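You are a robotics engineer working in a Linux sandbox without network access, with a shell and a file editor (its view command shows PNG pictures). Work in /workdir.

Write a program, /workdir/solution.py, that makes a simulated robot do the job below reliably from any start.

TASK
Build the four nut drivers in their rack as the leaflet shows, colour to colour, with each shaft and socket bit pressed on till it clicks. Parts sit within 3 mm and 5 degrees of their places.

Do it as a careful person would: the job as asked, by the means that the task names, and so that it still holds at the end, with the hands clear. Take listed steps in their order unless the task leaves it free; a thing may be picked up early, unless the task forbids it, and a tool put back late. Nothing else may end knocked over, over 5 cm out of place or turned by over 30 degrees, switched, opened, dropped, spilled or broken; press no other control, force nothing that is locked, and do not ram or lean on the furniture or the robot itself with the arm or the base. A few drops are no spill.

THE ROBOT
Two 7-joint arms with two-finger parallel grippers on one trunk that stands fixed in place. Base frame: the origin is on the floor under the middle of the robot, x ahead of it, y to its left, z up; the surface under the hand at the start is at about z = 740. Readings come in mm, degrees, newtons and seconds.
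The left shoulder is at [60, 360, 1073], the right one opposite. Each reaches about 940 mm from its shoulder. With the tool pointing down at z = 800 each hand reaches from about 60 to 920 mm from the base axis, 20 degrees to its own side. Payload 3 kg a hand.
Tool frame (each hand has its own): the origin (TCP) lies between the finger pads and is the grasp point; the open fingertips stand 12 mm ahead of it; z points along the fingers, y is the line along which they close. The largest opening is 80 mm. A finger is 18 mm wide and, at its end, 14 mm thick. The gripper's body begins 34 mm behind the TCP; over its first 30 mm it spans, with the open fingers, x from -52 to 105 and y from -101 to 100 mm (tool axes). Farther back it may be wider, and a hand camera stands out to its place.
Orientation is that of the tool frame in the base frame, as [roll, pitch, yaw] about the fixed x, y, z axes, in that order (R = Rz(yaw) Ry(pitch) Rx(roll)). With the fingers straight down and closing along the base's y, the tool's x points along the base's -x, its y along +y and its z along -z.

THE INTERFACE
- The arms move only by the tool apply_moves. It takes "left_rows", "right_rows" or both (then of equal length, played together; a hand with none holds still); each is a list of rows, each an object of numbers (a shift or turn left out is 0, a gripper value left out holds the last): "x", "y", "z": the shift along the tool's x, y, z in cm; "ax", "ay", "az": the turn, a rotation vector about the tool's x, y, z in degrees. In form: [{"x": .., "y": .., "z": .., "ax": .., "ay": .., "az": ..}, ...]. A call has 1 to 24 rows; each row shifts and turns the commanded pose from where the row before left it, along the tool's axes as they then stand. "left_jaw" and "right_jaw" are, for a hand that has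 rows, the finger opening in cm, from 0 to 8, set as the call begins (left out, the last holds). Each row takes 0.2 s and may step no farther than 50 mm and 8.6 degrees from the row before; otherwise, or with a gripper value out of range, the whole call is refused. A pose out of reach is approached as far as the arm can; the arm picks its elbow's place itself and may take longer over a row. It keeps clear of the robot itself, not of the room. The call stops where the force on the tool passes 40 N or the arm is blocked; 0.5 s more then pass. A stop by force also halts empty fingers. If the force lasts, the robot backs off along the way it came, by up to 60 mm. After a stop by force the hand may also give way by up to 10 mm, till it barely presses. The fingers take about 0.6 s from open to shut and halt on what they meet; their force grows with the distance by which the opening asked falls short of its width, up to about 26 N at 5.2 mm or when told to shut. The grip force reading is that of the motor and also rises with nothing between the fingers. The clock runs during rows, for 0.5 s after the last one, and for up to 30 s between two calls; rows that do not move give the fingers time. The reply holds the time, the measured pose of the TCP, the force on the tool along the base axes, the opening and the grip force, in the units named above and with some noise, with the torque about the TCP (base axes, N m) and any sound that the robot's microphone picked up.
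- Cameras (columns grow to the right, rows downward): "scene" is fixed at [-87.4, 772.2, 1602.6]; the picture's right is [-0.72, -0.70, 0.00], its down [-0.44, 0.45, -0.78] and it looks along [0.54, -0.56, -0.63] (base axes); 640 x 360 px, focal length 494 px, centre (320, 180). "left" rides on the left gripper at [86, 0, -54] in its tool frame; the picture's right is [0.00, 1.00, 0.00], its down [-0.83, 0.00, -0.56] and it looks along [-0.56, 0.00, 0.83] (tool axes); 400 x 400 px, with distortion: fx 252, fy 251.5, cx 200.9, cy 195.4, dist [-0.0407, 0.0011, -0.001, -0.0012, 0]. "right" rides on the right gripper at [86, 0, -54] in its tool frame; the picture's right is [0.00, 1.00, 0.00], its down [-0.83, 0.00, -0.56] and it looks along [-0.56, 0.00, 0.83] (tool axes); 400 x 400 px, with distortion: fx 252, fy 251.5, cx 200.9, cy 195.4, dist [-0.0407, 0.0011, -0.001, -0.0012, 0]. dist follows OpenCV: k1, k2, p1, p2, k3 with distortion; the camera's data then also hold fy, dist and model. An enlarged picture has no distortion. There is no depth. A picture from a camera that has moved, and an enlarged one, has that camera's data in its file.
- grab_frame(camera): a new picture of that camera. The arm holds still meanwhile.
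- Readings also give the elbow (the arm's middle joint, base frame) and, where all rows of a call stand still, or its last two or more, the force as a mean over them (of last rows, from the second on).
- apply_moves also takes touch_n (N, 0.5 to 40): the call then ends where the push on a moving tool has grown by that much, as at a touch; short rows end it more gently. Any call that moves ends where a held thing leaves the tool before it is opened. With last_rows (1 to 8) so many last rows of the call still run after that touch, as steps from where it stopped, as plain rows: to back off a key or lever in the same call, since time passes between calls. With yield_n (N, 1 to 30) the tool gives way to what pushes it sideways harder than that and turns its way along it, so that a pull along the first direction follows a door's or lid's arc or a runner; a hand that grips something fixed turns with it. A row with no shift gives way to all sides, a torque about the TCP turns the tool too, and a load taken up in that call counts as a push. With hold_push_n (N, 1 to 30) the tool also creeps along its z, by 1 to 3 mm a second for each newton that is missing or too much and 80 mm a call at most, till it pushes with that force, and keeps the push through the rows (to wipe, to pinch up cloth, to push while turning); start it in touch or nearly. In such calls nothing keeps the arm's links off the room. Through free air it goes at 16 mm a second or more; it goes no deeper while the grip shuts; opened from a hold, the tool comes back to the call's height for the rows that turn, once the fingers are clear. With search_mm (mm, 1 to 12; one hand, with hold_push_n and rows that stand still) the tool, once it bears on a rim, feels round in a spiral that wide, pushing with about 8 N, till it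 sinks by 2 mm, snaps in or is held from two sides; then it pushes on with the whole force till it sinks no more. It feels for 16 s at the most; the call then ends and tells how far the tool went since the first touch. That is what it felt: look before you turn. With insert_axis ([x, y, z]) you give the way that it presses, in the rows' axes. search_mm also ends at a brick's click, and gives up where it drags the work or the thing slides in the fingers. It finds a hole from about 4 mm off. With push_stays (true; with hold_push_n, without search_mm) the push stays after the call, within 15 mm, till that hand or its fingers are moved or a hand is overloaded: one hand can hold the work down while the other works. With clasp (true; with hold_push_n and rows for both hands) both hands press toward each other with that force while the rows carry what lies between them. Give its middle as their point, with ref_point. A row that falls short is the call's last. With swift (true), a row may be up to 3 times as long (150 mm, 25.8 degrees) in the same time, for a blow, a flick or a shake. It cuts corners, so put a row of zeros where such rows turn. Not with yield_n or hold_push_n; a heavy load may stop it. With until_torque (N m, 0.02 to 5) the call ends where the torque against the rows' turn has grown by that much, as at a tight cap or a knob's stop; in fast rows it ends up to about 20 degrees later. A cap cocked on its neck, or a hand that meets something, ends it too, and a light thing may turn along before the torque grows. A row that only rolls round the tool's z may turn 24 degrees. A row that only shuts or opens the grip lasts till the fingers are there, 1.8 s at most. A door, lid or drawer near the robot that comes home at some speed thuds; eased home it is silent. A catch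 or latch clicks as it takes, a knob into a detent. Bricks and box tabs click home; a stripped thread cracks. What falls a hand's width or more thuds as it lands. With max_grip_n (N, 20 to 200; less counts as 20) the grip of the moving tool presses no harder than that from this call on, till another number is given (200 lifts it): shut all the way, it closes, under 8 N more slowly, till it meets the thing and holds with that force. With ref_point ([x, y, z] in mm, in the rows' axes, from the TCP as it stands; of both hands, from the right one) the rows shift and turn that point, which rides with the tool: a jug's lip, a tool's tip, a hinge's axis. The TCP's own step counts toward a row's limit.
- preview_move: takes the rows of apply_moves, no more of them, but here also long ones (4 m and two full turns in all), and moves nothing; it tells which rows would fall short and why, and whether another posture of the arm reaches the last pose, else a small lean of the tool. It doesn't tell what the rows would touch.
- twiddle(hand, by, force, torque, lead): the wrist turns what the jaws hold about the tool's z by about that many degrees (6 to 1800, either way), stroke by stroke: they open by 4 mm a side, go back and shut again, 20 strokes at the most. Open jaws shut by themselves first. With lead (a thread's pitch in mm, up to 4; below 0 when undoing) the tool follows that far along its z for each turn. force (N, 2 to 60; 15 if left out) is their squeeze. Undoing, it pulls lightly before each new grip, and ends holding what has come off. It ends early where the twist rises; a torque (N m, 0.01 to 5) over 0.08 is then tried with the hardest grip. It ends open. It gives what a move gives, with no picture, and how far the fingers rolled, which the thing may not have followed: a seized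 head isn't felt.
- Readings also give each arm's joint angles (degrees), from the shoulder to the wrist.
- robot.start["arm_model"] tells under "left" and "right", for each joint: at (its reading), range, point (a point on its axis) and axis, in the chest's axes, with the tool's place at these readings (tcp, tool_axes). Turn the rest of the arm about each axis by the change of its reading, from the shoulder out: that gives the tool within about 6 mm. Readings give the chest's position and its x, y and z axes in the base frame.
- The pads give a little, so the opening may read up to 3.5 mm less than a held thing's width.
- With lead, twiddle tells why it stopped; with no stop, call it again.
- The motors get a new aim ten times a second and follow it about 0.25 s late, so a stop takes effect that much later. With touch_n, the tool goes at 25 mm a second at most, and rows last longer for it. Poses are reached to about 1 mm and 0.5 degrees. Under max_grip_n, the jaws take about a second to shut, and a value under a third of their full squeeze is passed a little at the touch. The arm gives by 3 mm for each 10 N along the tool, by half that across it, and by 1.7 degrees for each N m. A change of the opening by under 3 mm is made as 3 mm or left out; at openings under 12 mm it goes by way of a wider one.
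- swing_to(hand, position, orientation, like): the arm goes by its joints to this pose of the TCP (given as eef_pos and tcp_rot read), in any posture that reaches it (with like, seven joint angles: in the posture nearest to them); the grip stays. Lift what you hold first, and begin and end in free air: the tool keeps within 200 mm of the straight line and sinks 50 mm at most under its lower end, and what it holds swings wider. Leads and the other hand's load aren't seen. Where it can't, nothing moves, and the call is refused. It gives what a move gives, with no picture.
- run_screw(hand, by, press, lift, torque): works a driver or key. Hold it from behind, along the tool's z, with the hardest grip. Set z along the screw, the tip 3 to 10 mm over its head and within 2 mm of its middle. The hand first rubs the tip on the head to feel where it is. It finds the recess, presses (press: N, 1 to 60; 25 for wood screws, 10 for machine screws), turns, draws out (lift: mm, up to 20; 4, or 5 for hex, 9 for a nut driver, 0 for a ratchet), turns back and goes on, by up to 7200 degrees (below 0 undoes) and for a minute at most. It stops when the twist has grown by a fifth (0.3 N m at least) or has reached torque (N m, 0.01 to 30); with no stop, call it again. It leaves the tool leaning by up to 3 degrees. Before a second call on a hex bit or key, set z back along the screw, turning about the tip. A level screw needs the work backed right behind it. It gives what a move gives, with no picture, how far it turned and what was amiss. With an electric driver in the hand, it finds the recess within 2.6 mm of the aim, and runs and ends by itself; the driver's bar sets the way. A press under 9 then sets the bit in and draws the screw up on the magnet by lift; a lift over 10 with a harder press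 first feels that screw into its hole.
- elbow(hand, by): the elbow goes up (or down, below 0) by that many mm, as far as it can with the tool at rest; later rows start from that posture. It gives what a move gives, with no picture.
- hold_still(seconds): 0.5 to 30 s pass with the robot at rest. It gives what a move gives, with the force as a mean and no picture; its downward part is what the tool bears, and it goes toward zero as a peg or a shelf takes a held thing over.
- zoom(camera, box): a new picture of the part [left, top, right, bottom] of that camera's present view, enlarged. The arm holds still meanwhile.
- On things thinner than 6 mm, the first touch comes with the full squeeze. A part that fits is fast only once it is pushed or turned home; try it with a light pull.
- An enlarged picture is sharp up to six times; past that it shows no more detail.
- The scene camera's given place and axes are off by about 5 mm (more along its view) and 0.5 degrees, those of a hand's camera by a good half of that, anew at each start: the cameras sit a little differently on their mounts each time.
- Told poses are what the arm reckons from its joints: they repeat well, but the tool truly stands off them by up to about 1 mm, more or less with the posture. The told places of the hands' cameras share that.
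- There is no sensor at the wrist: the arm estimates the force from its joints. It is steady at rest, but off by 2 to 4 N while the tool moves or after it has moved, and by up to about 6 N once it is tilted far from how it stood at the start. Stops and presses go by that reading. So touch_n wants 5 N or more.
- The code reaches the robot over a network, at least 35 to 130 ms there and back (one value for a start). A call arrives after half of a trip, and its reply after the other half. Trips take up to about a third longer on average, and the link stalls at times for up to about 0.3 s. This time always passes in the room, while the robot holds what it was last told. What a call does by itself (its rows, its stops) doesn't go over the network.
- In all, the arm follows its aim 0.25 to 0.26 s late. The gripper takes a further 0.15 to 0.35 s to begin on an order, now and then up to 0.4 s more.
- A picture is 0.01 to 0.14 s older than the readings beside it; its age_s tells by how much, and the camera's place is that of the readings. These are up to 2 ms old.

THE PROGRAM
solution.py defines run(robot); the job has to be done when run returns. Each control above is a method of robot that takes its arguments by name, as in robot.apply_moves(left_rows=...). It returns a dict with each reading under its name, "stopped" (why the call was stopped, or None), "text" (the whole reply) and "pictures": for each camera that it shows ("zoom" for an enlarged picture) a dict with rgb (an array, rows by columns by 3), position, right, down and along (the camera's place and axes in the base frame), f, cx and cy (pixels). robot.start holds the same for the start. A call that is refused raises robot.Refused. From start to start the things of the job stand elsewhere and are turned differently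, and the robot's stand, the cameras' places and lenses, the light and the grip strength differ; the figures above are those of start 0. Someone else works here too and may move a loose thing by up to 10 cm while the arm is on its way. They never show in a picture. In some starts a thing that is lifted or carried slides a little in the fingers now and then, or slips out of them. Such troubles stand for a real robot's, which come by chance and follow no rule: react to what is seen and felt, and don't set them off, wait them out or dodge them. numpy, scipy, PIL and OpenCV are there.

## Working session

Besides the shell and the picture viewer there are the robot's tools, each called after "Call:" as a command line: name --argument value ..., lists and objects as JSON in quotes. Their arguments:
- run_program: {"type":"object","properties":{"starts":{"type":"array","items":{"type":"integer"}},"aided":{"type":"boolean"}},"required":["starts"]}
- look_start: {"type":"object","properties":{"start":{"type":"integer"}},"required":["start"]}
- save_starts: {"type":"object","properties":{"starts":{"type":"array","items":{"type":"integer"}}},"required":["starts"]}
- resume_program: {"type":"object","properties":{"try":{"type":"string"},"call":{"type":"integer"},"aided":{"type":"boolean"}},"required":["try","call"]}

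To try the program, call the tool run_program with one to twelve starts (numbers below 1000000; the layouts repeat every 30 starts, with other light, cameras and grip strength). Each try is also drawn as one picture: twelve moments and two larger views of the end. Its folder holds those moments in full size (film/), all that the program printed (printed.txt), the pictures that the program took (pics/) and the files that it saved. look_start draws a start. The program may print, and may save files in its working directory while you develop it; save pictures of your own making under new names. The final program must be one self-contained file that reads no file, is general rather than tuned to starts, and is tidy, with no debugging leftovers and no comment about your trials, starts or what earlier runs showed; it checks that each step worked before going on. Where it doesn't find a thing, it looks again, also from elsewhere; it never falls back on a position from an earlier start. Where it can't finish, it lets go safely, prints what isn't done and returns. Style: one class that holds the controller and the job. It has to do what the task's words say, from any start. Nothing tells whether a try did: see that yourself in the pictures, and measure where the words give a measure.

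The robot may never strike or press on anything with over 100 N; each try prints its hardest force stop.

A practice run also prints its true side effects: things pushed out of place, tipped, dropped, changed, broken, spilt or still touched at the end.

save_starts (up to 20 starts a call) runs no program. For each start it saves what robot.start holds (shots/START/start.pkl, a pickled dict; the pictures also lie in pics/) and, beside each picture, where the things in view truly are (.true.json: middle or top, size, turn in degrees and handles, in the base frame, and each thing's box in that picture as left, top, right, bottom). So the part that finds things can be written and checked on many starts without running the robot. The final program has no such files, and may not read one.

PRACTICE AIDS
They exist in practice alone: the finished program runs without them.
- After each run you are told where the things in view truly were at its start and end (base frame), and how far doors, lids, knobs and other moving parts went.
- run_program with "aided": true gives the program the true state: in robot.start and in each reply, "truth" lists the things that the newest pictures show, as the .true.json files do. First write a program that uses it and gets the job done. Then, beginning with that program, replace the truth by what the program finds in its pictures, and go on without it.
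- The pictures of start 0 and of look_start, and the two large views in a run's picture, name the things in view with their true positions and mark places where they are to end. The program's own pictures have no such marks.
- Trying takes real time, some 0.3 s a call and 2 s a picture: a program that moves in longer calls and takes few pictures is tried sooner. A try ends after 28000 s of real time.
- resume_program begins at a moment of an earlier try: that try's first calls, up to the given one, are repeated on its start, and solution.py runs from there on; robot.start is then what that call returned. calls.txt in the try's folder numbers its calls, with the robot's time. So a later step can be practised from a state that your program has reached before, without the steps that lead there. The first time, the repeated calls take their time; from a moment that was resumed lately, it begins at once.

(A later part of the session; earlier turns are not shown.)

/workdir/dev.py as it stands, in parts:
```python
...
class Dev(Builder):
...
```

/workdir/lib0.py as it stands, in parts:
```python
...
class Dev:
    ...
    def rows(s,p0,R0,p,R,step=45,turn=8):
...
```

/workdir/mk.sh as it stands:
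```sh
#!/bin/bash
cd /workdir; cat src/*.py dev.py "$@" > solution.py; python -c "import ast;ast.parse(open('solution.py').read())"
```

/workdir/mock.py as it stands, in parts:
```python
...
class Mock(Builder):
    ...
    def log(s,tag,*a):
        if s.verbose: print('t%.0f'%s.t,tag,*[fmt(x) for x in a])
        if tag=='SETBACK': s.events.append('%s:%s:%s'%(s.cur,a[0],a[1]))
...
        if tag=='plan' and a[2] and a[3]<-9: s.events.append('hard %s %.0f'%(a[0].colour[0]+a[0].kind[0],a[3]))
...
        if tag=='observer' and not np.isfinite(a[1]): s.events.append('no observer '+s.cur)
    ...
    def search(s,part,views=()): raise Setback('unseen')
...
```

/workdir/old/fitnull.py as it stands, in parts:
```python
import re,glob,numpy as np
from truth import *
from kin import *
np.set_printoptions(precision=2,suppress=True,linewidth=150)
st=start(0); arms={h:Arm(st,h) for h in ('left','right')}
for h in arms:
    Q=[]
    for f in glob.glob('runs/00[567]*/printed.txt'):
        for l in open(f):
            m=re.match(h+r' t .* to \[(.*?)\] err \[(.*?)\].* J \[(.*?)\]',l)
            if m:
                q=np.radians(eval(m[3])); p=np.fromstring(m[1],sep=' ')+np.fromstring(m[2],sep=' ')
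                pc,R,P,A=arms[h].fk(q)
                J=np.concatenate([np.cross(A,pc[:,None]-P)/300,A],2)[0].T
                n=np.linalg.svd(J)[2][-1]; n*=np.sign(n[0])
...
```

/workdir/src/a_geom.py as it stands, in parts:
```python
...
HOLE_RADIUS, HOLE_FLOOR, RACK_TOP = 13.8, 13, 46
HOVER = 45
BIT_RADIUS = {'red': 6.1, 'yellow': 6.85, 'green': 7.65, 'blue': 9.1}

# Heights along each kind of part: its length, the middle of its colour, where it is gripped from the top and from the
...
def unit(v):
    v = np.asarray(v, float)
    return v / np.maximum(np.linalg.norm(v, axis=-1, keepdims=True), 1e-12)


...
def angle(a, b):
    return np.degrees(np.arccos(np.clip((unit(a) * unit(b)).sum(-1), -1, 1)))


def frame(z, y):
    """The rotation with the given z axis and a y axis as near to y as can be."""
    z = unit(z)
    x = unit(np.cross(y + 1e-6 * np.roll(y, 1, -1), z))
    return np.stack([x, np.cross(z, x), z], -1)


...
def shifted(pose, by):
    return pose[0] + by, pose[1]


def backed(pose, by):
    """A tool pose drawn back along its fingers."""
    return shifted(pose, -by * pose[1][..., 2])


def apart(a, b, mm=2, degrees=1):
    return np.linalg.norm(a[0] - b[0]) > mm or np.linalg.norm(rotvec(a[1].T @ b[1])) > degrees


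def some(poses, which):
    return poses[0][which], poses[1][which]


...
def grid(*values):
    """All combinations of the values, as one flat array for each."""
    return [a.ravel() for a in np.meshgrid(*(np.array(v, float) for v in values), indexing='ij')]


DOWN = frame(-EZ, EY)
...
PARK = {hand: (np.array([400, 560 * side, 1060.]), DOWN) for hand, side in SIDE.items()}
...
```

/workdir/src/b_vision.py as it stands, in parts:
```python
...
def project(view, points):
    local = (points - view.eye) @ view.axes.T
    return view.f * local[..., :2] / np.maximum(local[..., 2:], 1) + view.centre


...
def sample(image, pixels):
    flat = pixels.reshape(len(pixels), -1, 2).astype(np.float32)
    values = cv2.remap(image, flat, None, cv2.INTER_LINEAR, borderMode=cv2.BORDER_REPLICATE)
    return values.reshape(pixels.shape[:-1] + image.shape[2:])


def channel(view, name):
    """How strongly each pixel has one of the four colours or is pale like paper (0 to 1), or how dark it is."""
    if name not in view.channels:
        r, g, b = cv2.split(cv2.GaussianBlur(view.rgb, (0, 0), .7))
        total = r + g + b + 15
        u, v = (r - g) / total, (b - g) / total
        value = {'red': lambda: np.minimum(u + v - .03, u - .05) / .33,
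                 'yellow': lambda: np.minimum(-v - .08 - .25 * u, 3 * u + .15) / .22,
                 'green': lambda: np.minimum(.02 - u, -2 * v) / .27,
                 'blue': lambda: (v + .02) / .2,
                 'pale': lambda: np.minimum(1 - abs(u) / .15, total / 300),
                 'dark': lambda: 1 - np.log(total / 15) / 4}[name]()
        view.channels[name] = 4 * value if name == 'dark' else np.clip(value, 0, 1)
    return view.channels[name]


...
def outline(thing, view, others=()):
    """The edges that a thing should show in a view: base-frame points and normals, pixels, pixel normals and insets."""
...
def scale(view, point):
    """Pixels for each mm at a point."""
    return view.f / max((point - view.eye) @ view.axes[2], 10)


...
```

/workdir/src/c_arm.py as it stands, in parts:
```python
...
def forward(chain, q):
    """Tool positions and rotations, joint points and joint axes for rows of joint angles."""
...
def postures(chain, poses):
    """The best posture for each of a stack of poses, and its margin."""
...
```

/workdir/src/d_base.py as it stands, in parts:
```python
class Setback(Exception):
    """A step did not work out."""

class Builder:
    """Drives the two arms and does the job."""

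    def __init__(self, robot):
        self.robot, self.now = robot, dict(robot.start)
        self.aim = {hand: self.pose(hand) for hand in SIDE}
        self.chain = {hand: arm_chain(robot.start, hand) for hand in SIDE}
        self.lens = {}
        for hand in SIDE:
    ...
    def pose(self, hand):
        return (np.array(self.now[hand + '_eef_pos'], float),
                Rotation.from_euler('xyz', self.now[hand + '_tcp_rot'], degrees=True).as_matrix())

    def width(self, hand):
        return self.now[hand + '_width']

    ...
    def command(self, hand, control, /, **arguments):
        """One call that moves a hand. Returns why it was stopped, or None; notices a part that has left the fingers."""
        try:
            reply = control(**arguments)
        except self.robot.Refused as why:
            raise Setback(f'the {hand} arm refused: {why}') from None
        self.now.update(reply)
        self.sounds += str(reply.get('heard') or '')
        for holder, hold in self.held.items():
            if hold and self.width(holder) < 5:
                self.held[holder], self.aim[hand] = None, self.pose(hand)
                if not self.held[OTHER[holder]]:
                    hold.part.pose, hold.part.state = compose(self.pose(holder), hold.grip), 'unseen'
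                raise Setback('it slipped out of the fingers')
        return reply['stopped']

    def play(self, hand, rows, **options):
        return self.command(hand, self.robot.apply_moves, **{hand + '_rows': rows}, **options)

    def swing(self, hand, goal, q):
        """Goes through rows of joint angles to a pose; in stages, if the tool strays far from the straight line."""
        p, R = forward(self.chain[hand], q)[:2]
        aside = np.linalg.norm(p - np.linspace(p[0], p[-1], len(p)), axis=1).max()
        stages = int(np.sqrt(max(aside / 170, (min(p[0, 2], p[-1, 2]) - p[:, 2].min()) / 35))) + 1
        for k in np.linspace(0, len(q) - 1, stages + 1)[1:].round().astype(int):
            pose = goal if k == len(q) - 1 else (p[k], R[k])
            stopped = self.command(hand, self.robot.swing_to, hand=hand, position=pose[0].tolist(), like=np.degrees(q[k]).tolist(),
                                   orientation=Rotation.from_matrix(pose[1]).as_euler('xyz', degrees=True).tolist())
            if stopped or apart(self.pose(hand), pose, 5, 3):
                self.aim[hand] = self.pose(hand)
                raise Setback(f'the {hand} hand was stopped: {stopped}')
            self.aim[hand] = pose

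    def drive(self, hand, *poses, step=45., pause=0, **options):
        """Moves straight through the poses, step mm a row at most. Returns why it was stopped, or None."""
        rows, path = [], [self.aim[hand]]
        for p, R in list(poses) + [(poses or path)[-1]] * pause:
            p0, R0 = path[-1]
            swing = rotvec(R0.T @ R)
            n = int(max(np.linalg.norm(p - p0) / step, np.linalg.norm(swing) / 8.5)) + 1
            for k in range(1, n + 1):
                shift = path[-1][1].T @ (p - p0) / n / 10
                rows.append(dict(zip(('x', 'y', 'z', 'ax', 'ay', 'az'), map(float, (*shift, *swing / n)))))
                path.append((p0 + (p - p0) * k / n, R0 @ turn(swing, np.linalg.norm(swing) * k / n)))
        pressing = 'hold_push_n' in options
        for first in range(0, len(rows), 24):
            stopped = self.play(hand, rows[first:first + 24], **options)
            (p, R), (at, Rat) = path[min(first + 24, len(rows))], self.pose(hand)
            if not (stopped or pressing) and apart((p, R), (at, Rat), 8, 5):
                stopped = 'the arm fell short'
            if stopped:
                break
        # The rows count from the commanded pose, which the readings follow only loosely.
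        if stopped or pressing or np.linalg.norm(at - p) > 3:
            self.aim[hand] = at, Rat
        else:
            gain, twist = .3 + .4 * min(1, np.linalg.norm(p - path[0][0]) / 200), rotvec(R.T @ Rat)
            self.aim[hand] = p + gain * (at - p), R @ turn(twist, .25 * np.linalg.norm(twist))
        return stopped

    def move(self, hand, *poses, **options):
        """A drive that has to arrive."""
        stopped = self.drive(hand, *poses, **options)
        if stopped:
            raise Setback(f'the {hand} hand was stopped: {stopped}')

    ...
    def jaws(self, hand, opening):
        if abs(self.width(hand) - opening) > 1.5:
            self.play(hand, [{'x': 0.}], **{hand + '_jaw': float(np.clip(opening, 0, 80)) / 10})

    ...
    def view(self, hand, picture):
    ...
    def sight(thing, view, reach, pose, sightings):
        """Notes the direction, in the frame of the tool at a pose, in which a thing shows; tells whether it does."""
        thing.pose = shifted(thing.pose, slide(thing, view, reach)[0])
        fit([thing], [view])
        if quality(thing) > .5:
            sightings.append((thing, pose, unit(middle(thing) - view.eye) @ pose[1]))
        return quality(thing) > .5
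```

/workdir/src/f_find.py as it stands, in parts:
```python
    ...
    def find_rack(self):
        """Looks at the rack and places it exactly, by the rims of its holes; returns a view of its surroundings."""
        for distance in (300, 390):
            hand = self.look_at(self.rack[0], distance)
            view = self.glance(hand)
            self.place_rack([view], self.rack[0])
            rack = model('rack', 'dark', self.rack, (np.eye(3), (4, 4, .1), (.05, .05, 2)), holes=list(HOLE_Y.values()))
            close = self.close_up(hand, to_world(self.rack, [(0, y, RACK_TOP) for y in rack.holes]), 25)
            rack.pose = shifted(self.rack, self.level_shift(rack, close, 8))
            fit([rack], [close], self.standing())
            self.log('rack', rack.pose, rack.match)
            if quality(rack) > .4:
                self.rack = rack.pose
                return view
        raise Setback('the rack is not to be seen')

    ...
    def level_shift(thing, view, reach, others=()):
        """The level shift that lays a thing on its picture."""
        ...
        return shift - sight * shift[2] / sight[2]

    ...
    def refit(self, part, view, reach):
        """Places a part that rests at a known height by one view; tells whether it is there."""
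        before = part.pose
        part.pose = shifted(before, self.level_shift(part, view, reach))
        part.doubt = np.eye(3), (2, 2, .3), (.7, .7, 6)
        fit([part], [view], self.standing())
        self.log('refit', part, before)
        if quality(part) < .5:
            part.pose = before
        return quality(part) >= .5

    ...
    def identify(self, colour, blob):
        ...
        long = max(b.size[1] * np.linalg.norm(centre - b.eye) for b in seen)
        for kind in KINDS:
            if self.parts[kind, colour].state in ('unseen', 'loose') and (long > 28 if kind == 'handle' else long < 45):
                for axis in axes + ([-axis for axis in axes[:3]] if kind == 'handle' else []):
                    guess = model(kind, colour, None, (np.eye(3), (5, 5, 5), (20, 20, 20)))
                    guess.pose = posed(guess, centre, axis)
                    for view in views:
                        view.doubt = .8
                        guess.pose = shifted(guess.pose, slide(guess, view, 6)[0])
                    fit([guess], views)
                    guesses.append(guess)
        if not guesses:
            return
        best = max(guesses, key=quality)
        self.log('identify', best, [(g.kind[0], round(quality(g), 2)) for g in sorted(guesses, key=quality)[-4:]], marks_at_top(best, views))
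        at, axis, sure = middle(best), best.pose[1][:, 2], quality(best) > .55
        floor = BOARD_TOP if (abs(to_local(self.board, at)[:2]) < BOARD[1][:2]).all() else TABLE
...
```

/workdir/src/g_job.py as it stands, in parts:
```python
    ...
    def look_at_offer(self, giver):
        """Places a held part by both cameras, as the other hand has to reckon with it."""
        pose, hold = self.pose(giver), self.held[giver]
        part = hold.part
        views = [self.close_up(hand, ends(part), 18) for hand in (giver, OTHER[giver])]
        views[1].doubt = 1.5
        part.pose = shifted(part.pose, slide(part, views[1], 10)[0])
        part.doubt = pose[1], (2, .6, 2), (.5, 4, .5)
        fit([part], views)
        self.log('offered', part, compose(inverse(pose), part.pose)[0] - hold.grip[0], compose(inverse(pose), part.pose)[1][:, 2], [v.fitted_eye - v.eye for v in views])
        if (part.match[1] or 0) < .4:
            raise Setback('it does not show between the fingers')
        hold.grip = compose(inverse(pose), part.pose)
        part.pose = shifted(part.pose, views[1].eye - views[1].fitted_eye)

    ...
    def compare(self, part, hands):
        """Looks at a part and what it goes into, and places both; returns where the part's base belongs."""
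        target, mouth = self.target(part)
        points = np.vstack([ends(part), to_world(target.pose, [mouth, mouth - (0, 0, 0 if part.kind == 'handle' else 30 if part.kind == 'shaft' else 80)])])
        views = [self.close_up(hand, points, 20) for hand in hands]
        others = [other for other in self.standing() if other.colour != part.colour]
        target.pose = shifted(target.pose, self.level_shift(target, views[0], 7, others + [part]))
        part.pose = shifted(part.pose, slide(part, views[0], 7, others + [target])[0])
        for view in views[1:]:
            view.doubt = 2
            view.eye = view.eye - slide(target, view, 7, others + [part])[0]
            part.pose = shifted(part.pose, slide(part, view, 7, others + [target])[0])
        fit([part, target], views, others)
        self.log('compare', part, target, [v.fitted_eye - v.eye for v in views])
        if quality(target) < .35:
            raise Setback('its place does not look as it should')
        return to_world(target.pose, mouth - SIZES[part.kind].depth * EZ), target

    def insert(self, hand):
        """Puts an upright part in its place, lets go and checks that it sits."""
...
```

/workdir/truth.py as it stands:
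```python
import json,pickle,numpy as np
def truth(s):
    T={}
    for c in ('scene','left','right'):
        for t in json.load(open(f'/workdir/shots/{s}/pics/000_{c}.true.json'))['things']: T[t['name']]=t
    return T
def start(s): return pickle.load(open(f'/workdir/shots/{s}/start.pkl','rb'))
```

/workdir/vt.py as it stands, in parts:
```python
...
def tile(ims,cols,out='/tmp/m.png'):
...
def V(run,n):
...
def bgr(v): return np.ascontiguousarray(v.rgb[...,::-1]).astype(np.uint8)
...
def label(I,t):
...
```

View /tmp/m.png

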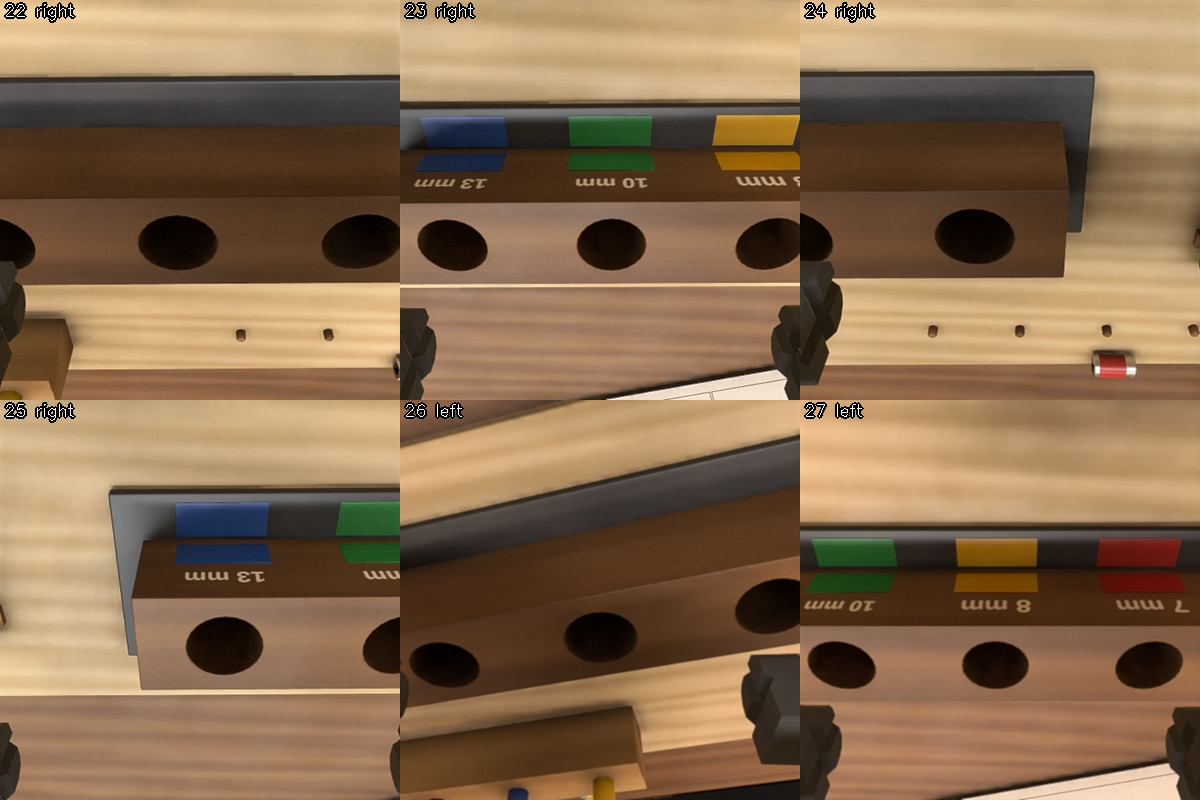

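```bash
cd /workdir; cat > x6.py <<'E'
def run(robot):
    d = Dev(robot); r = d.robot
    def go(h, q, tag):
        p, R = forward(d.chain[h], np.radians([q]))[:2]
        t = d.now['t']
        try:
            d.now.update(r.swing_to(hand=h, position=p[0].tolist(), like=list(map(float, q)), orientation=Rotation.from_matrix(R[0]).as_euler('xyz', degrees=True).tolist()))
            print(tag, 'ok', np.round(q), np.round(d.now[h + '_joint angles']), round(d.now['t'] - t, 1), d.now['stopped'])
            return True
        except r.Refused as e:
            print(tag, 'REFUSED', np.round(q), e)
            return False
    q = postures(d.chain['right'], some(PARK['right'], None))[0][0]
    go('right', np.degrees(q), 'park')
    a, b = np.array([13, 18, -2, 116, 1, 46, 10.]), np.array([-2, 20, 18, 124, 98, 74, -145.])
    go('left', a, 'start')
    for f in (1, .9, .8, .7, .6, .5, .4, .3):
        if go('left', a + f * (b - a), f): break
    go('left', b, 'end')
    print(d.now['text'])
    for f in (0, .1, .2, .3, .4, .5, .6):
        if go('left', a + f * (b - a), f): break
    go('left', a, 'start')
    for f in np.linspace(0, 1, 9)[1:]:
        go('left', a + f * (b - a), f)
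    for f in (.5, 0, .5, 1):
        go('left', a + f * (b - a), f)
E
./mk.sh x6.py
```

```text
(no output)
```

Call:
run_program --starts '[0]'

```text
start 0: the program ran to its end; ended at 35 s after 18 calls; force stops 0; side effects: none; picture: runs/024_start0/film.png
truly, at the start (base frame, mm): red driver handle middle [630.0, -245.0, 762.0], turned -90.0 degrees; yellow driver handle middle [630.0, 240.0, 762.0], turned -90.0 degrees; green driver handle middle [630.0, -180.0, 762.0], turned -90.0 degrees; blue driver handle middle [630.0, 305.0, 762.0], turned -90.0 degrees; red driver shaft middle [520.0, 190.0, 800.0], turned -90.0 degrees; red socket bit middle [504.0, -227.0, 755.0], turned 94.0 degrees; yellow driver shaft middle [520.0, 90.0, 800.0], turned -90.0 degrees; yellow socket bit middle [592.0, -312.0, 747.0], turned 107.0 degrees; green driver shaft middle [520.0, 240.0, 800.0], turned -90.0 degrees; green socket bit middle [695.0, -311.0, 748.0], turned 158.0 degrees; blue driver shaft middle [520.0, 140.0, 800.0], turned -90.0 degrees; blue socket bit middle [505.0, 42.0, 758.0], turned -104.0 degrees; driver board middle [600.0, 30.0, 762.0], turned -90.0 degrees; driver rack middle [645.0, 30.0, 772.0], turned -90.0 degrees; nut driver leaflet middle [902.0, 92.0, 873.0], turned -93.0 degrees
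truly, at the end (base frame, mm): red driver handle middle [630.0, -245.0, 762.0], turned -90.0 degrees; yellow driver handle middle [630.0, 240.0, 762.0], turned -90.0 degrees; green driver handle middle [630.0, -180.0, 762.0], turned -90.0 degrees; blue driver handle middle [630.0, 305.0, 762.0], turned -90.0 degrees; red driver shaft middle [520.0, 190.0, 800.0], turned -90.0 degrees; red socket bit middle [504.0, -227.0, 755.0], turned 94.0 degrees; yellow driver shaft middle [520.0, 90.0, 800.0], turned -90.0 degrees; yellow socket bit middle [592.0, -312.0, 747.0], turned 107.0 degrees; green driver shaft middle [520.0, 240.0, 800.0], turned -90.0 degrees; green socket bit middle [695.0, -311.0, 748.0], turned 158.0 degrees; blue driver shaft middle [520.0, 140.0, 800.0], turned -90.0 degrees; blue socket bit middle [505.0, 42.0, 758.0], turned -104.0 degrees; driver rack middle [645.0, 30.0, 772.0], turned -90.0 degrees; driver board middle [600.0, 30.0, 762.0], turned -90.0 degrees; nut driver leaflet middle [902.0, 92.0, 873.0], turned -93.0 degrees
park ok [-17. -27. -12. 147.  -6.  59. -25.] [-17. -27. -13. 147.  -7.  59. -25.] 2.4 None
start ok [ 13.  18.  -2. 116.   1.  46.  10.] [ 12.  18.  -1. 116.   0.  46.  10.] 1.6 None
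1 ok [  -2.   20.   18.  124.   98.   74. -145.] [  -4.   20.   20.  124.   97.   74. -145.] 4.3 None
end ok [  -2.   20.   18.  124.   98.   74. -145.] [  -4.   20.   20.  124.   97.   74. -145.] 0.8 None
t: 9.1
left_eef_pos: [575.6, 34.9, 1007.9]
left_tcp_rot: [176.4, 87.7, 87.0]
left_contact_force: [1.7, 3.6, -1.3]
left_torque: [-0.36, 0.2, -0.01]
left_width: 80.1
left_gripper_force: 0.1
left_joint angles: [-3.9, 20.2, 20.0, 123.9, 97.3, 73.5, -144.8]
left_elbow: [244.0, 343.9, 1342.9]
right_eef_pos: [400.5, -559.5, 1059.6]
right_tcp_rot: [-180.0, 0.1, 180.0]
right_contact_force: [-0.2, -0.4, -0.1]
right_torque: [0.06, 0.09, -0.2]
right_width: 80.1
right_gripper_force: 0.0
right_joint angles: [-16.8, -26.9, -12.8, 147.0, -6.7, 59.3, -24.9]
right_elbow: [-13.0, -357.0, 1391.0]
chest position: [0.0, -0.2, 1073.1]
chest axes: [[1.0, 0.0, 0.0], [0.0, 1.0, 0.0], [0.0, 0.0, 1.0]]
0 ok [ 13.  18.  -2. 116.   1.  46.  10.] [ 13.  18.  -2. 116.   1.  46.  10.] 4.4 None
start ok [ 13.  18.  -2. 116.   1.  46.  10.] [ 13.  18.  -2. 116.   1.  46.  10.] 0.8 None
0.125 ok [ 11.  18.   0. 117.  13.  50.  -9.] [ 10.  18.   1. 117.  13.  50.  -9.] 1.2 None
0.25 ok [  9.  18.   3. 118.  25.  53. -29.] [  9.  18.   4. 118.  25.  53. -28.] 1.2 None
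0.375 ok [  7.  19.   6. 119.  37.  56. -48.] [  4.  19.   9. 119.  36.  56. -48.] 1.2 None
0.5 ok [  6.  19.   8. 120.  50.  60. -68.] [  3.  19.  10. 120.  49.  60. -67.] 1.2 None
0.625 ok [  4.  19.  10. 121.  62.  64. -87.] [  3.  19.  11. 121.  61.  63. -87.] 1.3 None
0.75 ok [   2.   20.   13.  122.   74.   67. -106.] [   0.   20.   15.  122.   73.   66. -106.] 1.2 None
0.875 ok [  -0.   20.   16.  123.   86.   70. -126.] [  -2.   20.   18.  123.   85.   70. -125.] 1.2 None
1.0 ok [  -2.   20.   18.  124.   98.   74. -145.] [  -4.   20.   20.  124.   98.   74. -145.] 1.2 None
0.5 ok [  6.  19.   8. 120.  50.  60. -68.] [  5.  19.   8. 120.  49.  60. -68.] 2.7 None
0 ok [ 13.  18.  -2. 116.   1.  46.  10.] [ 13.  18.  -2. 116.   1.  46.  10.] 2.6 None
0.5 ok [  6.  19.   8. 120.  50.  60. -68.] [  4.  19.  10. 120.  49.  59. -67.] 2.6 None
1 ok [  -2.   20.   18.  124.   98.   74. -145.] [  -3.   20.   19.  124.   98.   74. -145.] 2.6 None
```

```bash
cd /workdir; python - <<'E'
s=open('x6.py').read()
s=s.replace("""    go('left', a, 'start')
    for f in (1,""","""    go('left', a, 'start')
    d.aim['left'] = d.pose('left'); d.jaws('left', 38)
    g = np.array([639.5, 240, 763.5]), DOWN
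    d.move('left', backed(g, 45)); d.move('left', backed(g, 25)); d.move('left', g, step=5); d.jaws('left', 0); d.move('left', backed(g, 165))
    print(d.width('left'), d.now['left_joint angles'])
    go('left', a, 'start')
    for f in (1,""")
s=s.replace("    print(d.now['text'])\n","")
s+="""    go('left', a + .5 * (b - a), .5); go('left', a, 0)
    for k in (60, 100, 130, 150, 180):
        go('left', a - k * np.eye(7)[6], k); go('left', a, 0)
    d.aim['left'] = d.pose('left')
    d.move('left', backed(g, 45)); d.move('left', backed(g, 25)); d.move('left', g, step=5); d.jaws('left', 38); d.move('left', backed(g, 100))
"""
open('x6.py','w').write(s)
E
./mk.sh x6.py
```

```text
(no output)
```

Call:
run_program --starts '[0]'

```text
start 0: the program ran to its end; ended at 93 s after 44 calls; force stops 0; side effects: none; picture: runs/025_start0/film.png
truly, at the start (base frame, mm): red driver handle middle [630.0, -245.0, 762.0], turned -90.0 degrees; yellow driver handle middle [630.0, 240.0, 762.0], turned -90.0 degrees; green driver handle middle [630.0, -180.0, 762.0], turned -90.0 degrees; blue driver handle middle [630.0, 305.0, 762.0], turned -90.0 degrees; red driver shaft middle [520.0, 190.0, 800.0], turned -90.0 degrees; red socket bit middle [504.0, -227.0, 755.0], turned 94.0 degrees; yellow driver shaft middle [520.0, 90.0, 800.0], turned -90.0 degrees; yellow socket bit middle [592.0, -312.0, 747.0], turned 107.0 degrees; green driver shaft middle [520.0, 240.0, 800.0], turned -90.0 degrees; green socket bit middle [695.0, -311.0, 748.0], turned 158.0 degrees; blue driver shaft middle [520.0, 140.0, 800.0], turned -90.0 degrees; blue socket bit middle [505.0, 42.0, 758.0], turned -104.0 degrees; driver board middle [600.0, 30.0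, 762.0], turned -90.0 degrees; driver rack middle [645.0, 30.0, 772.0], turned -90.0 degrees; nut driver leaflet middle [902.0, 92.0, 873.0], turned -93.0 degrees
truly, at the end (base frame, mm): red driver handle middle [630.0, -245.0, 762.0], turned -90.0 degrees; yellow driver handle middle [627.0, 240.0, 762.0], turned -90.0 degrees; green driver handle middle [630.0, -180.0, 762.0], turned -90.0 degrees; blue driver handle middle [630.0, 305.0, 762.0], turned -90.0 degrees; red driver shaft middle [520.0, 190.0, 800.0], turned -90.0 degrees; red socket bit middle [504.0, -227.0, 755.0], turned 94.0 degrees; yellow driver shaft middle [520.0, 90.0, 800.0], turned -90.0 degrees; yellow socket bit middle [592.0, -312.0, 747.0], turned 107.0 degrees; green driver shaft middle [520.0, 240.0, 800.0], turned -90.0 degrees; green socket bit middle [695.0, -311.0, 748.0], turned 158.0 degrees; blue driver shaft middle [520.0, 140.0, 800.0], turned -90.0 degrees; blue socket bit middle [505.0, 42.0, 758.0], turned -104.0 degrees; driver rack middle [645.0, 30.0, 772.0], turned -90.0 degrees; driver board middle [600.0, 30.0, 762.0], turned -90.0 degrees; nut driver leaflet middle [902.0, 92.0, 873.0], turned -93.0 degrees
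18.  -2. 116.   1.  46.  10.] it found no way there; nothing moved
0.1 ok [ 12.  18.   0. 117.  11.  49.  -6.] [ 13.  18.  -1. 117.  11.  49.  -6.] 4.5 None
start ok [ 13.  18.  -2. 116.   1.  46.  10.] [ 13.  18.  -2. 116.   2.  46.  10.] 1.1 None
0.125 ok [ 11.  18.   0. 117.  13.  50.  -9.] [  9.  18.   3. 117.  12.  50.  -8.] 1.2 None
0.25 ok [  9.  18.   3. 118.  25.  53. -29.] [  8.  18.   4. 118.  25.  53. -28.] 1.2 None
0.375 ok [  7.  19.   6. 119.  37.  56. -48.] [  6.  19.   7. 119.  37.  56. -48.] 1.2 None
0.5 ok [  6.  19.   8. 120.  50.  60. -68.] [  6.  19.   8. 120.  50.  60. -67.] 1.3 None
0.625 ok [  4.  19.  10. 121.  62.  64. -87.] [  2.  19.  12. 121.  61.  63. -86.] 1.2 None
0.75 ok [   2.   20.   13.  122.   74.   67. -106.] [  -0.   20.   15.  122.   73.   67. -106.] 1.2 None
0.875 ok [  -0.   20.   16.  123.   86.   70. -126.] [   0.   20.   15.  123.   86.   71. -126.] 1.2 None
1.0 ok [  -2.   20.   18.  124.   98.   74. -145.] [  -2.   20.   18.  124.   98.   74. -145.] 1.2 None
0.5 ok [  6.  19.   8. 120.  50.  60. -68.] [  7.  19.   7. 120.  50.  60. -68.] 2.6 None
0 ok [ 13.  18.  -2. 116.   1.  46.  10.] [ 14.  18.  -3. 116.   1.  46.  10.] 2.6 None
0.5 ok [  6.  19.   8. 120.  50.  60. -68.] [  5.  19.   8. 120.  49.  60. -67.] 2.7 None
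1 ok [  -2.   20.   18.  124.   98.   74. -145.] [  -1.   20.   17.  124.   98.   74. -145.] 2.6 None
0.5 ok [  6.  19.   8. 120.  50.  60. -68.] [  7.  19.   7. 120.  50.  60. -68.] 2.5 None
0 ok [ 13.  18.  -2. 116.   1.  46.  10.] [ 15.  18.  -4. 116.   2.  46.  10.] 2.7 None
60 ok [ 13.  18.  -2. 116.   1.  46. -50.] [ 11.  18.   0. 116.   0.  46. -49.] 2.1 None
0 ok [ 13.  18.  -2. 116.   1.  46.  10.] [ 14.  18.  -3. 116.   1.  46.  10.] 2.2 None
100 ok [ 13.  18.  -2. 116.   1.  46. -90.] [ 12.  18.  -1. 116.   0.  46. -89.] 3.1 None
0 ok [ 13.  18.  -2. 116.   1.  46.  10.] [ 13.  18.  -2. 116.   0.  46.  10.] 3.1 None
130 ok [  13.   18.   -2.  116.    1.   46. -120.] [  11.   18.   -0.  116.    0.   46. -119.] 3.8 None
0 ok [ 13.  18.  -2. 116.   1.  46.  10.] [ 14.  18.  -3. 116.   2.  46.   9.] 3.8 None
150 ok [  13.   18.   -2.  116.    1.   46. -140.] [  12.   18.   -1.  116.    0.   46. -139.] 4.3 None
0 ok [ 13.  18.  -2. 116.   1.  46.  10.] [ 14.  18.  -3. 116.   2.  46.   9.] 4.3 None
180 ok [  13.   18.   -2.  116.    1.   46. -170.] [  11.   18.    0.  116.    0.   46. -169.] 4.9 None
0 ok [ 13.  18.  -2. 116.   1.  46.  10.] [ 14.  18.  -2. 116.   1.  46.   9.] 5.0 None
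```

```bash
cd /workdir; head -9 runs/025_start0/printed.txt
```

```text
park ok [-17. -27. -12. 147.  -6.  59. -25.] [-17. -27. -13. 147.  -7.  59. -25.] 2.4 None
start ok [ 13.  18.  -2. 116.   1.  46.  10.] [ 12.  18.  -1. 116.   0.  46.  10.] 1.4 None
24.9 [12.7, 17.5, -1.1, 117.7, 0.3, 44.6, 11.7]
start ok [ 13.  18.  -2. 116.   1.  46.  10.] [ 12.  18.  -1. 116.   0.  46.  11.] 0.8 None
1 REFUSED [  -2.   20.   18.  124.   98.   74. -145.] it found no way there; nothing moved
0.9 ok [  -0.   20.   16.  123.   88.   71. -130.] [  -1.   20.   16.  123.   88.   71. -129.] 4.7 None
end ok [  -2.   20.   18.  124.   98.   74. -145.] [  -2.   20.   18.  124.   98.   74. -145.] 1.1 None
0 REFUSED [ 13.  18.  -2. 116.   1.  46.  10.] it found no way there; nothing moved
0.1 ok [ 12.  18.   0. 117.  11.  49.  -6.] [ 13.  18.  -1. 117.  11.  49.  -6.] 4.5 None
```

```bash
cd /workdir; export OMP_NUM_THREADS=1; cat > /tmp/t.py <<'E'
import sys; sys.argv[0]='vt.py'
exec(open('/workdir/vt.py').read().split("if __name__=='__main__'")[0])
ims=[]
for r,n,c in (('23.0',49,'blue'),('23.0',50,'blue'),('23.0',51,'blue'),('23.7',15,'red'),('23.7',24,'red'),('23.0',47,'blue')):
    v=V(r,n)
    ims.append(label(bgr(v),'%s %d'%(r,n)))
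    ch=(channel(v,c)*255).astype(np.uint8); ims.append(cv2.cvtColor(ch,cv2.COLOR_GRAY2BGR))
tile(ims,4)
E
python /tmp/t.py
```

```text
(no output)
```

View /tmp/m.png

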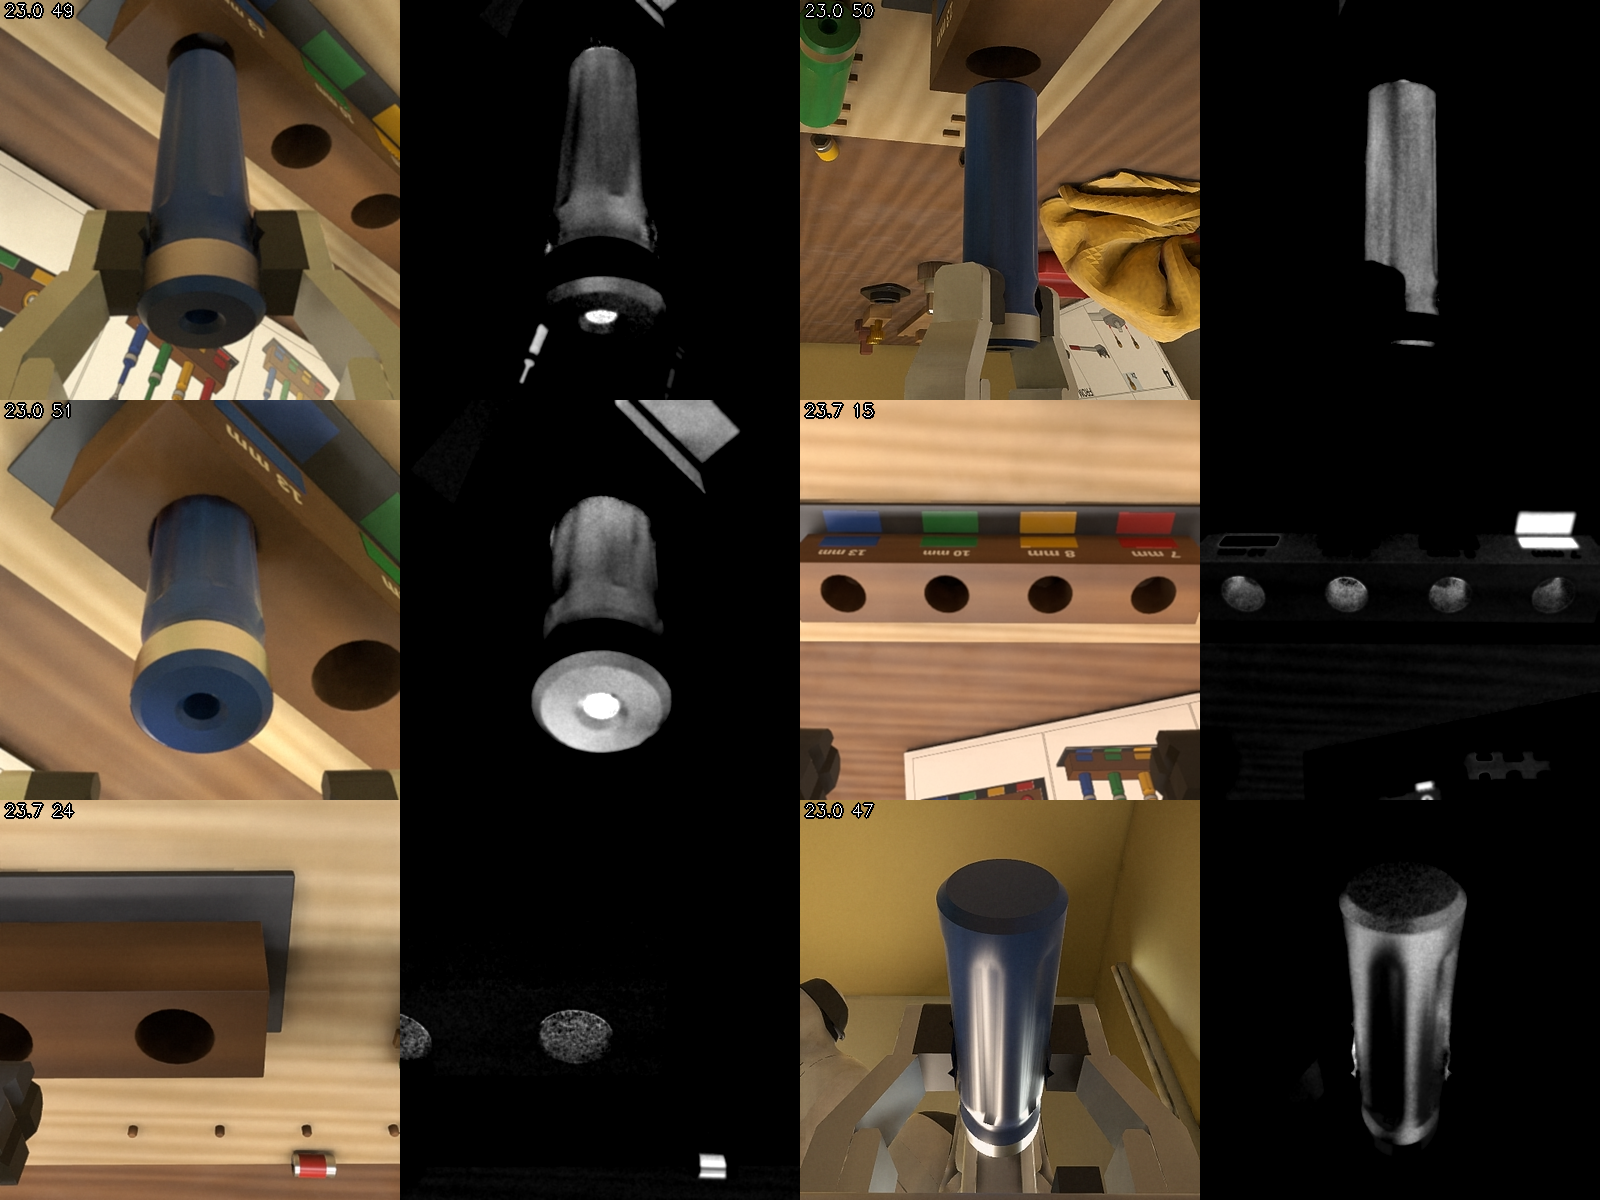

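```bash
cd /workdir; cp -r src old/src_023; python - <<'E'
import re
def sub(f, a, b, n=1):
    s=open(f).read(); assert s.count(a)>=1, (f,a); 
    if n==1: assert s.count(a)==1, (f,a,s.count(a))
    open(f,'w').write(s.replace(a,b))
def func(f, name, new, indent=''):
    s=open(f).read()
    m=re.search(r'(?ms)^(%s@staticmethod\n)?%sdef %s\(.*?(?=^%s(def |@|# ---)|^class |\Z)'%(indent,indent,name,indent), s); assert m, name
    tail=re.search(r'\n*\Z', m.group(0)).group(0)
    open(f,'w').write(s[:m.start()]+(new.strip('\n')+tail if new else '')+s[m.end():])
open('/workdir/ed.py','w').write('''import re
def sub(f, a, b, n=1):
    f='/workdir/src/'+f+'.py'; s=open(f).read(); assert s.count(a)>=1, (f,a)
    if n==1: assert s.count(a)==1, (f,a,s.count(a))
    open(f,'w').write(s.replace(a,b))
def func(f, name, new, indent='    '):
    f='/workdir/src/'+f+'.py'; s=open(f).read()
    m=re.search(r'(?ms)^(%s@staticmethod\\n)?%sdef %s\\(.*?(?=^%s(def |@|# ---)|^class |\\Z)'%(indent,indent,name,indent), s); assert m, name
    tail=re.search(r'\\n*\\Z', m.group(0)).group(0)
    open(f,'w').write(s[:m.start()]+(new.strip('\\n')+tail if new else '')+s[m.end():])
''')
E
python - <<'E'
import sys; sys.path.insert(0,'/workdir')
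from ed import *
func('b_vision','slide','''
def slide(thing, view, reach, others=(), level=False):
    """Shifts a thing across the line of sight, or on its level, to where its outline lies best on the picture."""
    points, normals, _, across, inset = outline(thing, view, others)
    if len(points) < 12:
        return np.zeros(3)
    every = len(points) // 90 + 1
    points, across = (points - normals * inset[:, None])[::every], across[::every]
    k, sight = scale(view, points.mean(0)), unit(points.mean(0) - view.eye)
    step = max(1., min(.5 * k, reach * k / 10), reach * k / 30)
    image = cv2.GaussianBlur(channel(view, thing.colour), (0, 0), step / 2)
    ticks = np.arange(-int(reach * k / step), int(reach * k / step) + 1) * step / k
    shifts = np.column_stack(grid(ticks, ticks)) @ frame(sight, view.axes[1]).T[:2]
    cost = .03 * (shifts ** 2).sum(1) / reach ** 2
    if level:
        shifts -= sight * shifts[:, 2:] / sight[2]
    pixels, gap = project(view, points + shifts[:, None]), (step + 1) * across
    merit = np.clip(sample(image, pixels - gap) - sample(image, pixels + gap), -.6, .6).mean(1)
    shift = shifts[(merit - cost).argmax()]
    thing.pose = shifted(thing.pose, shift)
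    return shift
''','')
sub('b_vision',"total = r + g + b + 15","total = r + g + b + (40 if name == 'red' else 15)")
sub('d_base',"        thing.pose = shifted(thing.pose, slide(thing, view, reach)[0])\n","        slide(thing, view, reach)\n")
func('f_find','level_shift','')
sub('f_find',"rack.pose = shifted(self.rack, self.level_shift(rack, close, 8))","slide(rack, close, 8, level=True)")
sub('f_find',"part.pose = shifted(before, self.level_shift(part, view, reach))","slide(part, view, reach, level=True)")
sub('f_find',"guess.pose = shifted(guess.pose, slide(guess, view, 6)[0])","slide(guess, view, 6)")
sub('g_job',"part.pose = shifted(part.pose, slide(part, views[1], 10)[0])","slide(part, views[1], 10)")
func('d_base','swing','''
    def swing(self, hand, goal, q):
        """Goes through rows of joint angles to a pose; by halves, if the way is too wide or tilts a held part too far."""
        p, R = forward(self.chain[hand], q)[:2]
        wide = (np.linalg.norm(p - np.linspace(p[0], p[-1], len(p)), axis=1).max() > 170 or min(p[0, 2], p[-1, 2]) - p[:, 2].min() > 35
                or self.held[hand] and angle(R[1:, :, 2], R[:-1, :, 2]).sum() > 55)
        if not wide:
            try:
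                stopped = self.command(hand, self.robot.swing_to, hand=hand, position=goal[0].tolist(), like=np.degrees(q[-1]).tolist(),
                                       orientation=Rotation.from_matrix(goal[1]).as_euler('xyz', degrees=True).tolist())
            except Refusal:
                self.log('swing refused', np.degrees(q[0]), np.degrees(q[-1]))
            else:
                self.aim[hand] = self.pose(hand)
                if stopped or apart(self.pose(hand), goal, 5, 3):
                    raise Setback(f'the {hand} hand was stopped: {stopped}')
                self.aim[hand] = goal
                return
        if len(q) < 3:
            raise Setback(f'the {hand} arm finds no way')
        half = len(q) // 2
        self.swing(hand, (p[half], R[half]), q[:half + 1])
        self.swing(hand, goal, q[half:])
''')
sub('d_base','''class Builder:''','''class Refusal(Setback):
    """The robot did not take a call."""


class Builder:''') if 'class Builder' in open('/workdir/src/d_base.py').read() else print('no builder')
sub('d_base',"raise Setback(f'the {hand} arm refused","raise Refusal(f'the {hand} arm refused")
sub('d_base','''            stopped = self.play(hand, rows[first:first + 24], **options)
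            (p, R), (at, Rat) = path[min(first + 24, len(rows))], self.pose(hand)
            if not (stopped or pressing) and apart((p, R), (at, Rat), 8, 5):
                stopped = 'the arm fell short'
            if stopped:
                break
        # The rows count from the commanded pose, which the readings follow only loosely.
        if stopped or pressing or np.linalg.norm(at - p) > 3:
            self.aim[hand] = at, Rat
        else:
''','''            stopped = self.play(hand, rows[first:first + 24], **options)
            (p, R), (at, Rat) = path[min(first + 24, len(rows))], self.pose(hand)
            short = not pressing and apart((p, R), (at, Rat), 10, 5)
            if stopped or short:
                break
        # The rows count from the commanded pose, which the readings follow only loosely, and the arm gives under a push.
        if stopped:
            self.aim[hand] = at, Rat
        elif pressing or short or np.linalg.norm(at - p) > 3:
            push = -Rat[:, 2] @ self.now[hand + '_contact_force']
            self.aim[hand] = backed((at, Rat), -GIVE * push * (push > 5))
        else:
''')
sub('d_base',"        return stopped\n\n    def move","        return stopped or ('the arm fell short' if short else None)\n\n    def move")
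sub('a_geom',"HOVER = 45\n","HOVER = 45\nGIVE = .3\n")
E
grep -n "class " src/*.py; grep -n "slide(" src/*.py; cat mock.py | head -60
```

```text
src/d_base.py:3:class Setback(Exception):
src/d_base.py:7:class Refusal(Setback):
src/d_base.py:11:class Builder:
src/b_vision.py:137:def slide(thing, view, reach, others=(), level=False):
src/d_base.py:203:        slide(thing, view, reach)
src/f_find.py:37:            slide(rack, close, 8, level=True)
src/f_find.py:101:        slide(part, view, reach, level=True)
src/f_find.py:174:                        slide(guess, view, 6)
src/g_job.py:174:        slide(part, views[1], 10)
src/g_job.py:247:        part.pose = shifted(part.pose, slide(part, views[0], 7, others + [target])[0])
src/g_job.py:250:            view.eye = view.eye - slide(target, view, 7, others + [part])[0]
src/g_job.py:251:            part.pose = shifted(part.pose, slide(part, view, 7, others + [target])[0])
from vt import *
import truth as TR
W=V(21,29).world
class Mock(Builder):
    def __init__(s,n,verbose=False,rng=None):
        s.__dict__.update(copy.deepcopy({k:W[k] for k in ('lens','chain')})); s.verbose=verbose; s.events=[]; s.n=n
        T=TR.truth(n); s.sounds=''; s.held={h:None for h in SIDE}; s.t=0; s.q={}; s.w={h:80 for h in SIDE}; s.aim={}; s.low=99
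        r=np.array(T['driver rack']['centre'],float); s.rack=(np.array([r[0],r[1],749.]),np.eye(3)); s.board=shifted(s.rack,-45*EX)
        L=T.get('nut driver leaflet',{'yaw':-90,'centre':r+(268,0,0)}); Rl=turn(EZ,L['yaw']+90); foot=(np.array([L['centre'][0],L['centre'][1],740.])-Rl@[98,0,0]*1,Rl)
        s.clutter=np.concatenate([solids((foot[0],foot[1]@turn(EY,25)),[((-4,-218,-5),(10,218,305))]),solids(foot,[((60,-218,0),(200,218,120))])])
        s.parts={(k,c):model(k,c,state='loose') for k in KINDS for c in COLOURS}
        for c in COLOURS:
            h=s.parts['handle',c]; h.pose=posed(h,to_world(s.board,(30,CRADLE_Y[c],13)),EX)
            s.parts['shaft',c].pose=(to_world(s.board,(-80,STAND_Y[c],3)),np.eye(3))
            b=s.parts['bit',c]; t=T[c+' socket bit']; a=turn(EZ,t['yaw'])@turn(EY,t['tilt'])@EZ
            if rng is not None and t['tilt']==90: a=turn(EZ,rng.uniform(0,360))@a
            p=np.array(t['centre'],float)
            if t['tilt']==90: p[2]=(749 if p[2]>752 else 740)+BIT_RADIUS[c]
            b.pose=posed(b,p-1.5*a,a)
        for h in SIDE:
            s.aim[h]=PARK[h]; s.q[h]=postures(s.chain[h],some(s.aim[h],None))[0]
    def pose(s,h): return s.aim[h]
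    def joints(s,h): return s.q[h]
    def width(s,h): return s.w[h]
    def log(s,tag,*a):
        if s.verbose: print('t%.0f'%s.t,tag,*[fmt(x) for x in a])
        if tag=='SETBACK': s.events.append('%s:%s:%s'%(s.cur,a[0],a[1]))
        if tag=='put down': s.events.append('relay %s %.0f'%(s.cur,s.pm))
        if tag=='plan' and a[2] and a[3]<-9: s.events.append('hard %s %.0f'%(a[0].colour[0]+a[0].kind[0],a[3]))
        if tag=='plan': s.pm=a[3]; s.cur=a[0].colour[0]+a[0].kind[0]
        if tag=='observer' and not np.isfinite(a[1]): s.events.append('no observer '+s.cur)
    cur=''
    def say(s,*a): pass
    def survey(s): pass
    def search(s,part,views=()): raise Setback('unseen')
    def jaws(s,h,o):
        if o: s.w[h]=o; s.t+=1.1
    def grip(s,h,part,height,width):
        s.w[h]=width-.5; s.t+=1.2; super().grip(h,part,height,width)
    def swing(s,h,pose,q):
        q=q[-1]
        s.t+=np.degrees(abs(q-s.q[h])).max()/40+.6; s.aim[h]=pose; s.q[h]=q[None]
    def drive(s,h,*poses,step=45.,pause=0,**o):
        for p in poses:
            s.t+=.2*(int(np.linalg.norm(p[0]-s.aim[h][0])/step)+1)
            q,m=solve(s.chain[h],some(p,None),s.q[h],8)
            if m[0]<0: return 'short'
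            s.aim[h]=p; s.q[h]=q
        s.t+=.6
    def confirm(s,part,h): pass
    def look_at_offer(s,g): pass
    def compare(s,part,hands): part.match=[1]; return s.seat(part),None
    def press(s,h,over): s.move(h,over(0),step=2); return True
    def check(s,part,hands): part.state='seated'
if __name__=='__main__':
    for n in map(int,sys.argv[1:]) if len(sys.argv)>1 else range(28):
        m=Mock(n,len(sys.argv)==2); t=time.time(); m.work()
        print(n,'t %.0f cpu %.0f'%(m.t,time.time()-t),[c[0]+k[0] for (k,c),p in m.parts.items() if p.state!='seated'],list(dict.fromkeys(m.events)),flush=True)
def why(n):
    class M(Mock):
```

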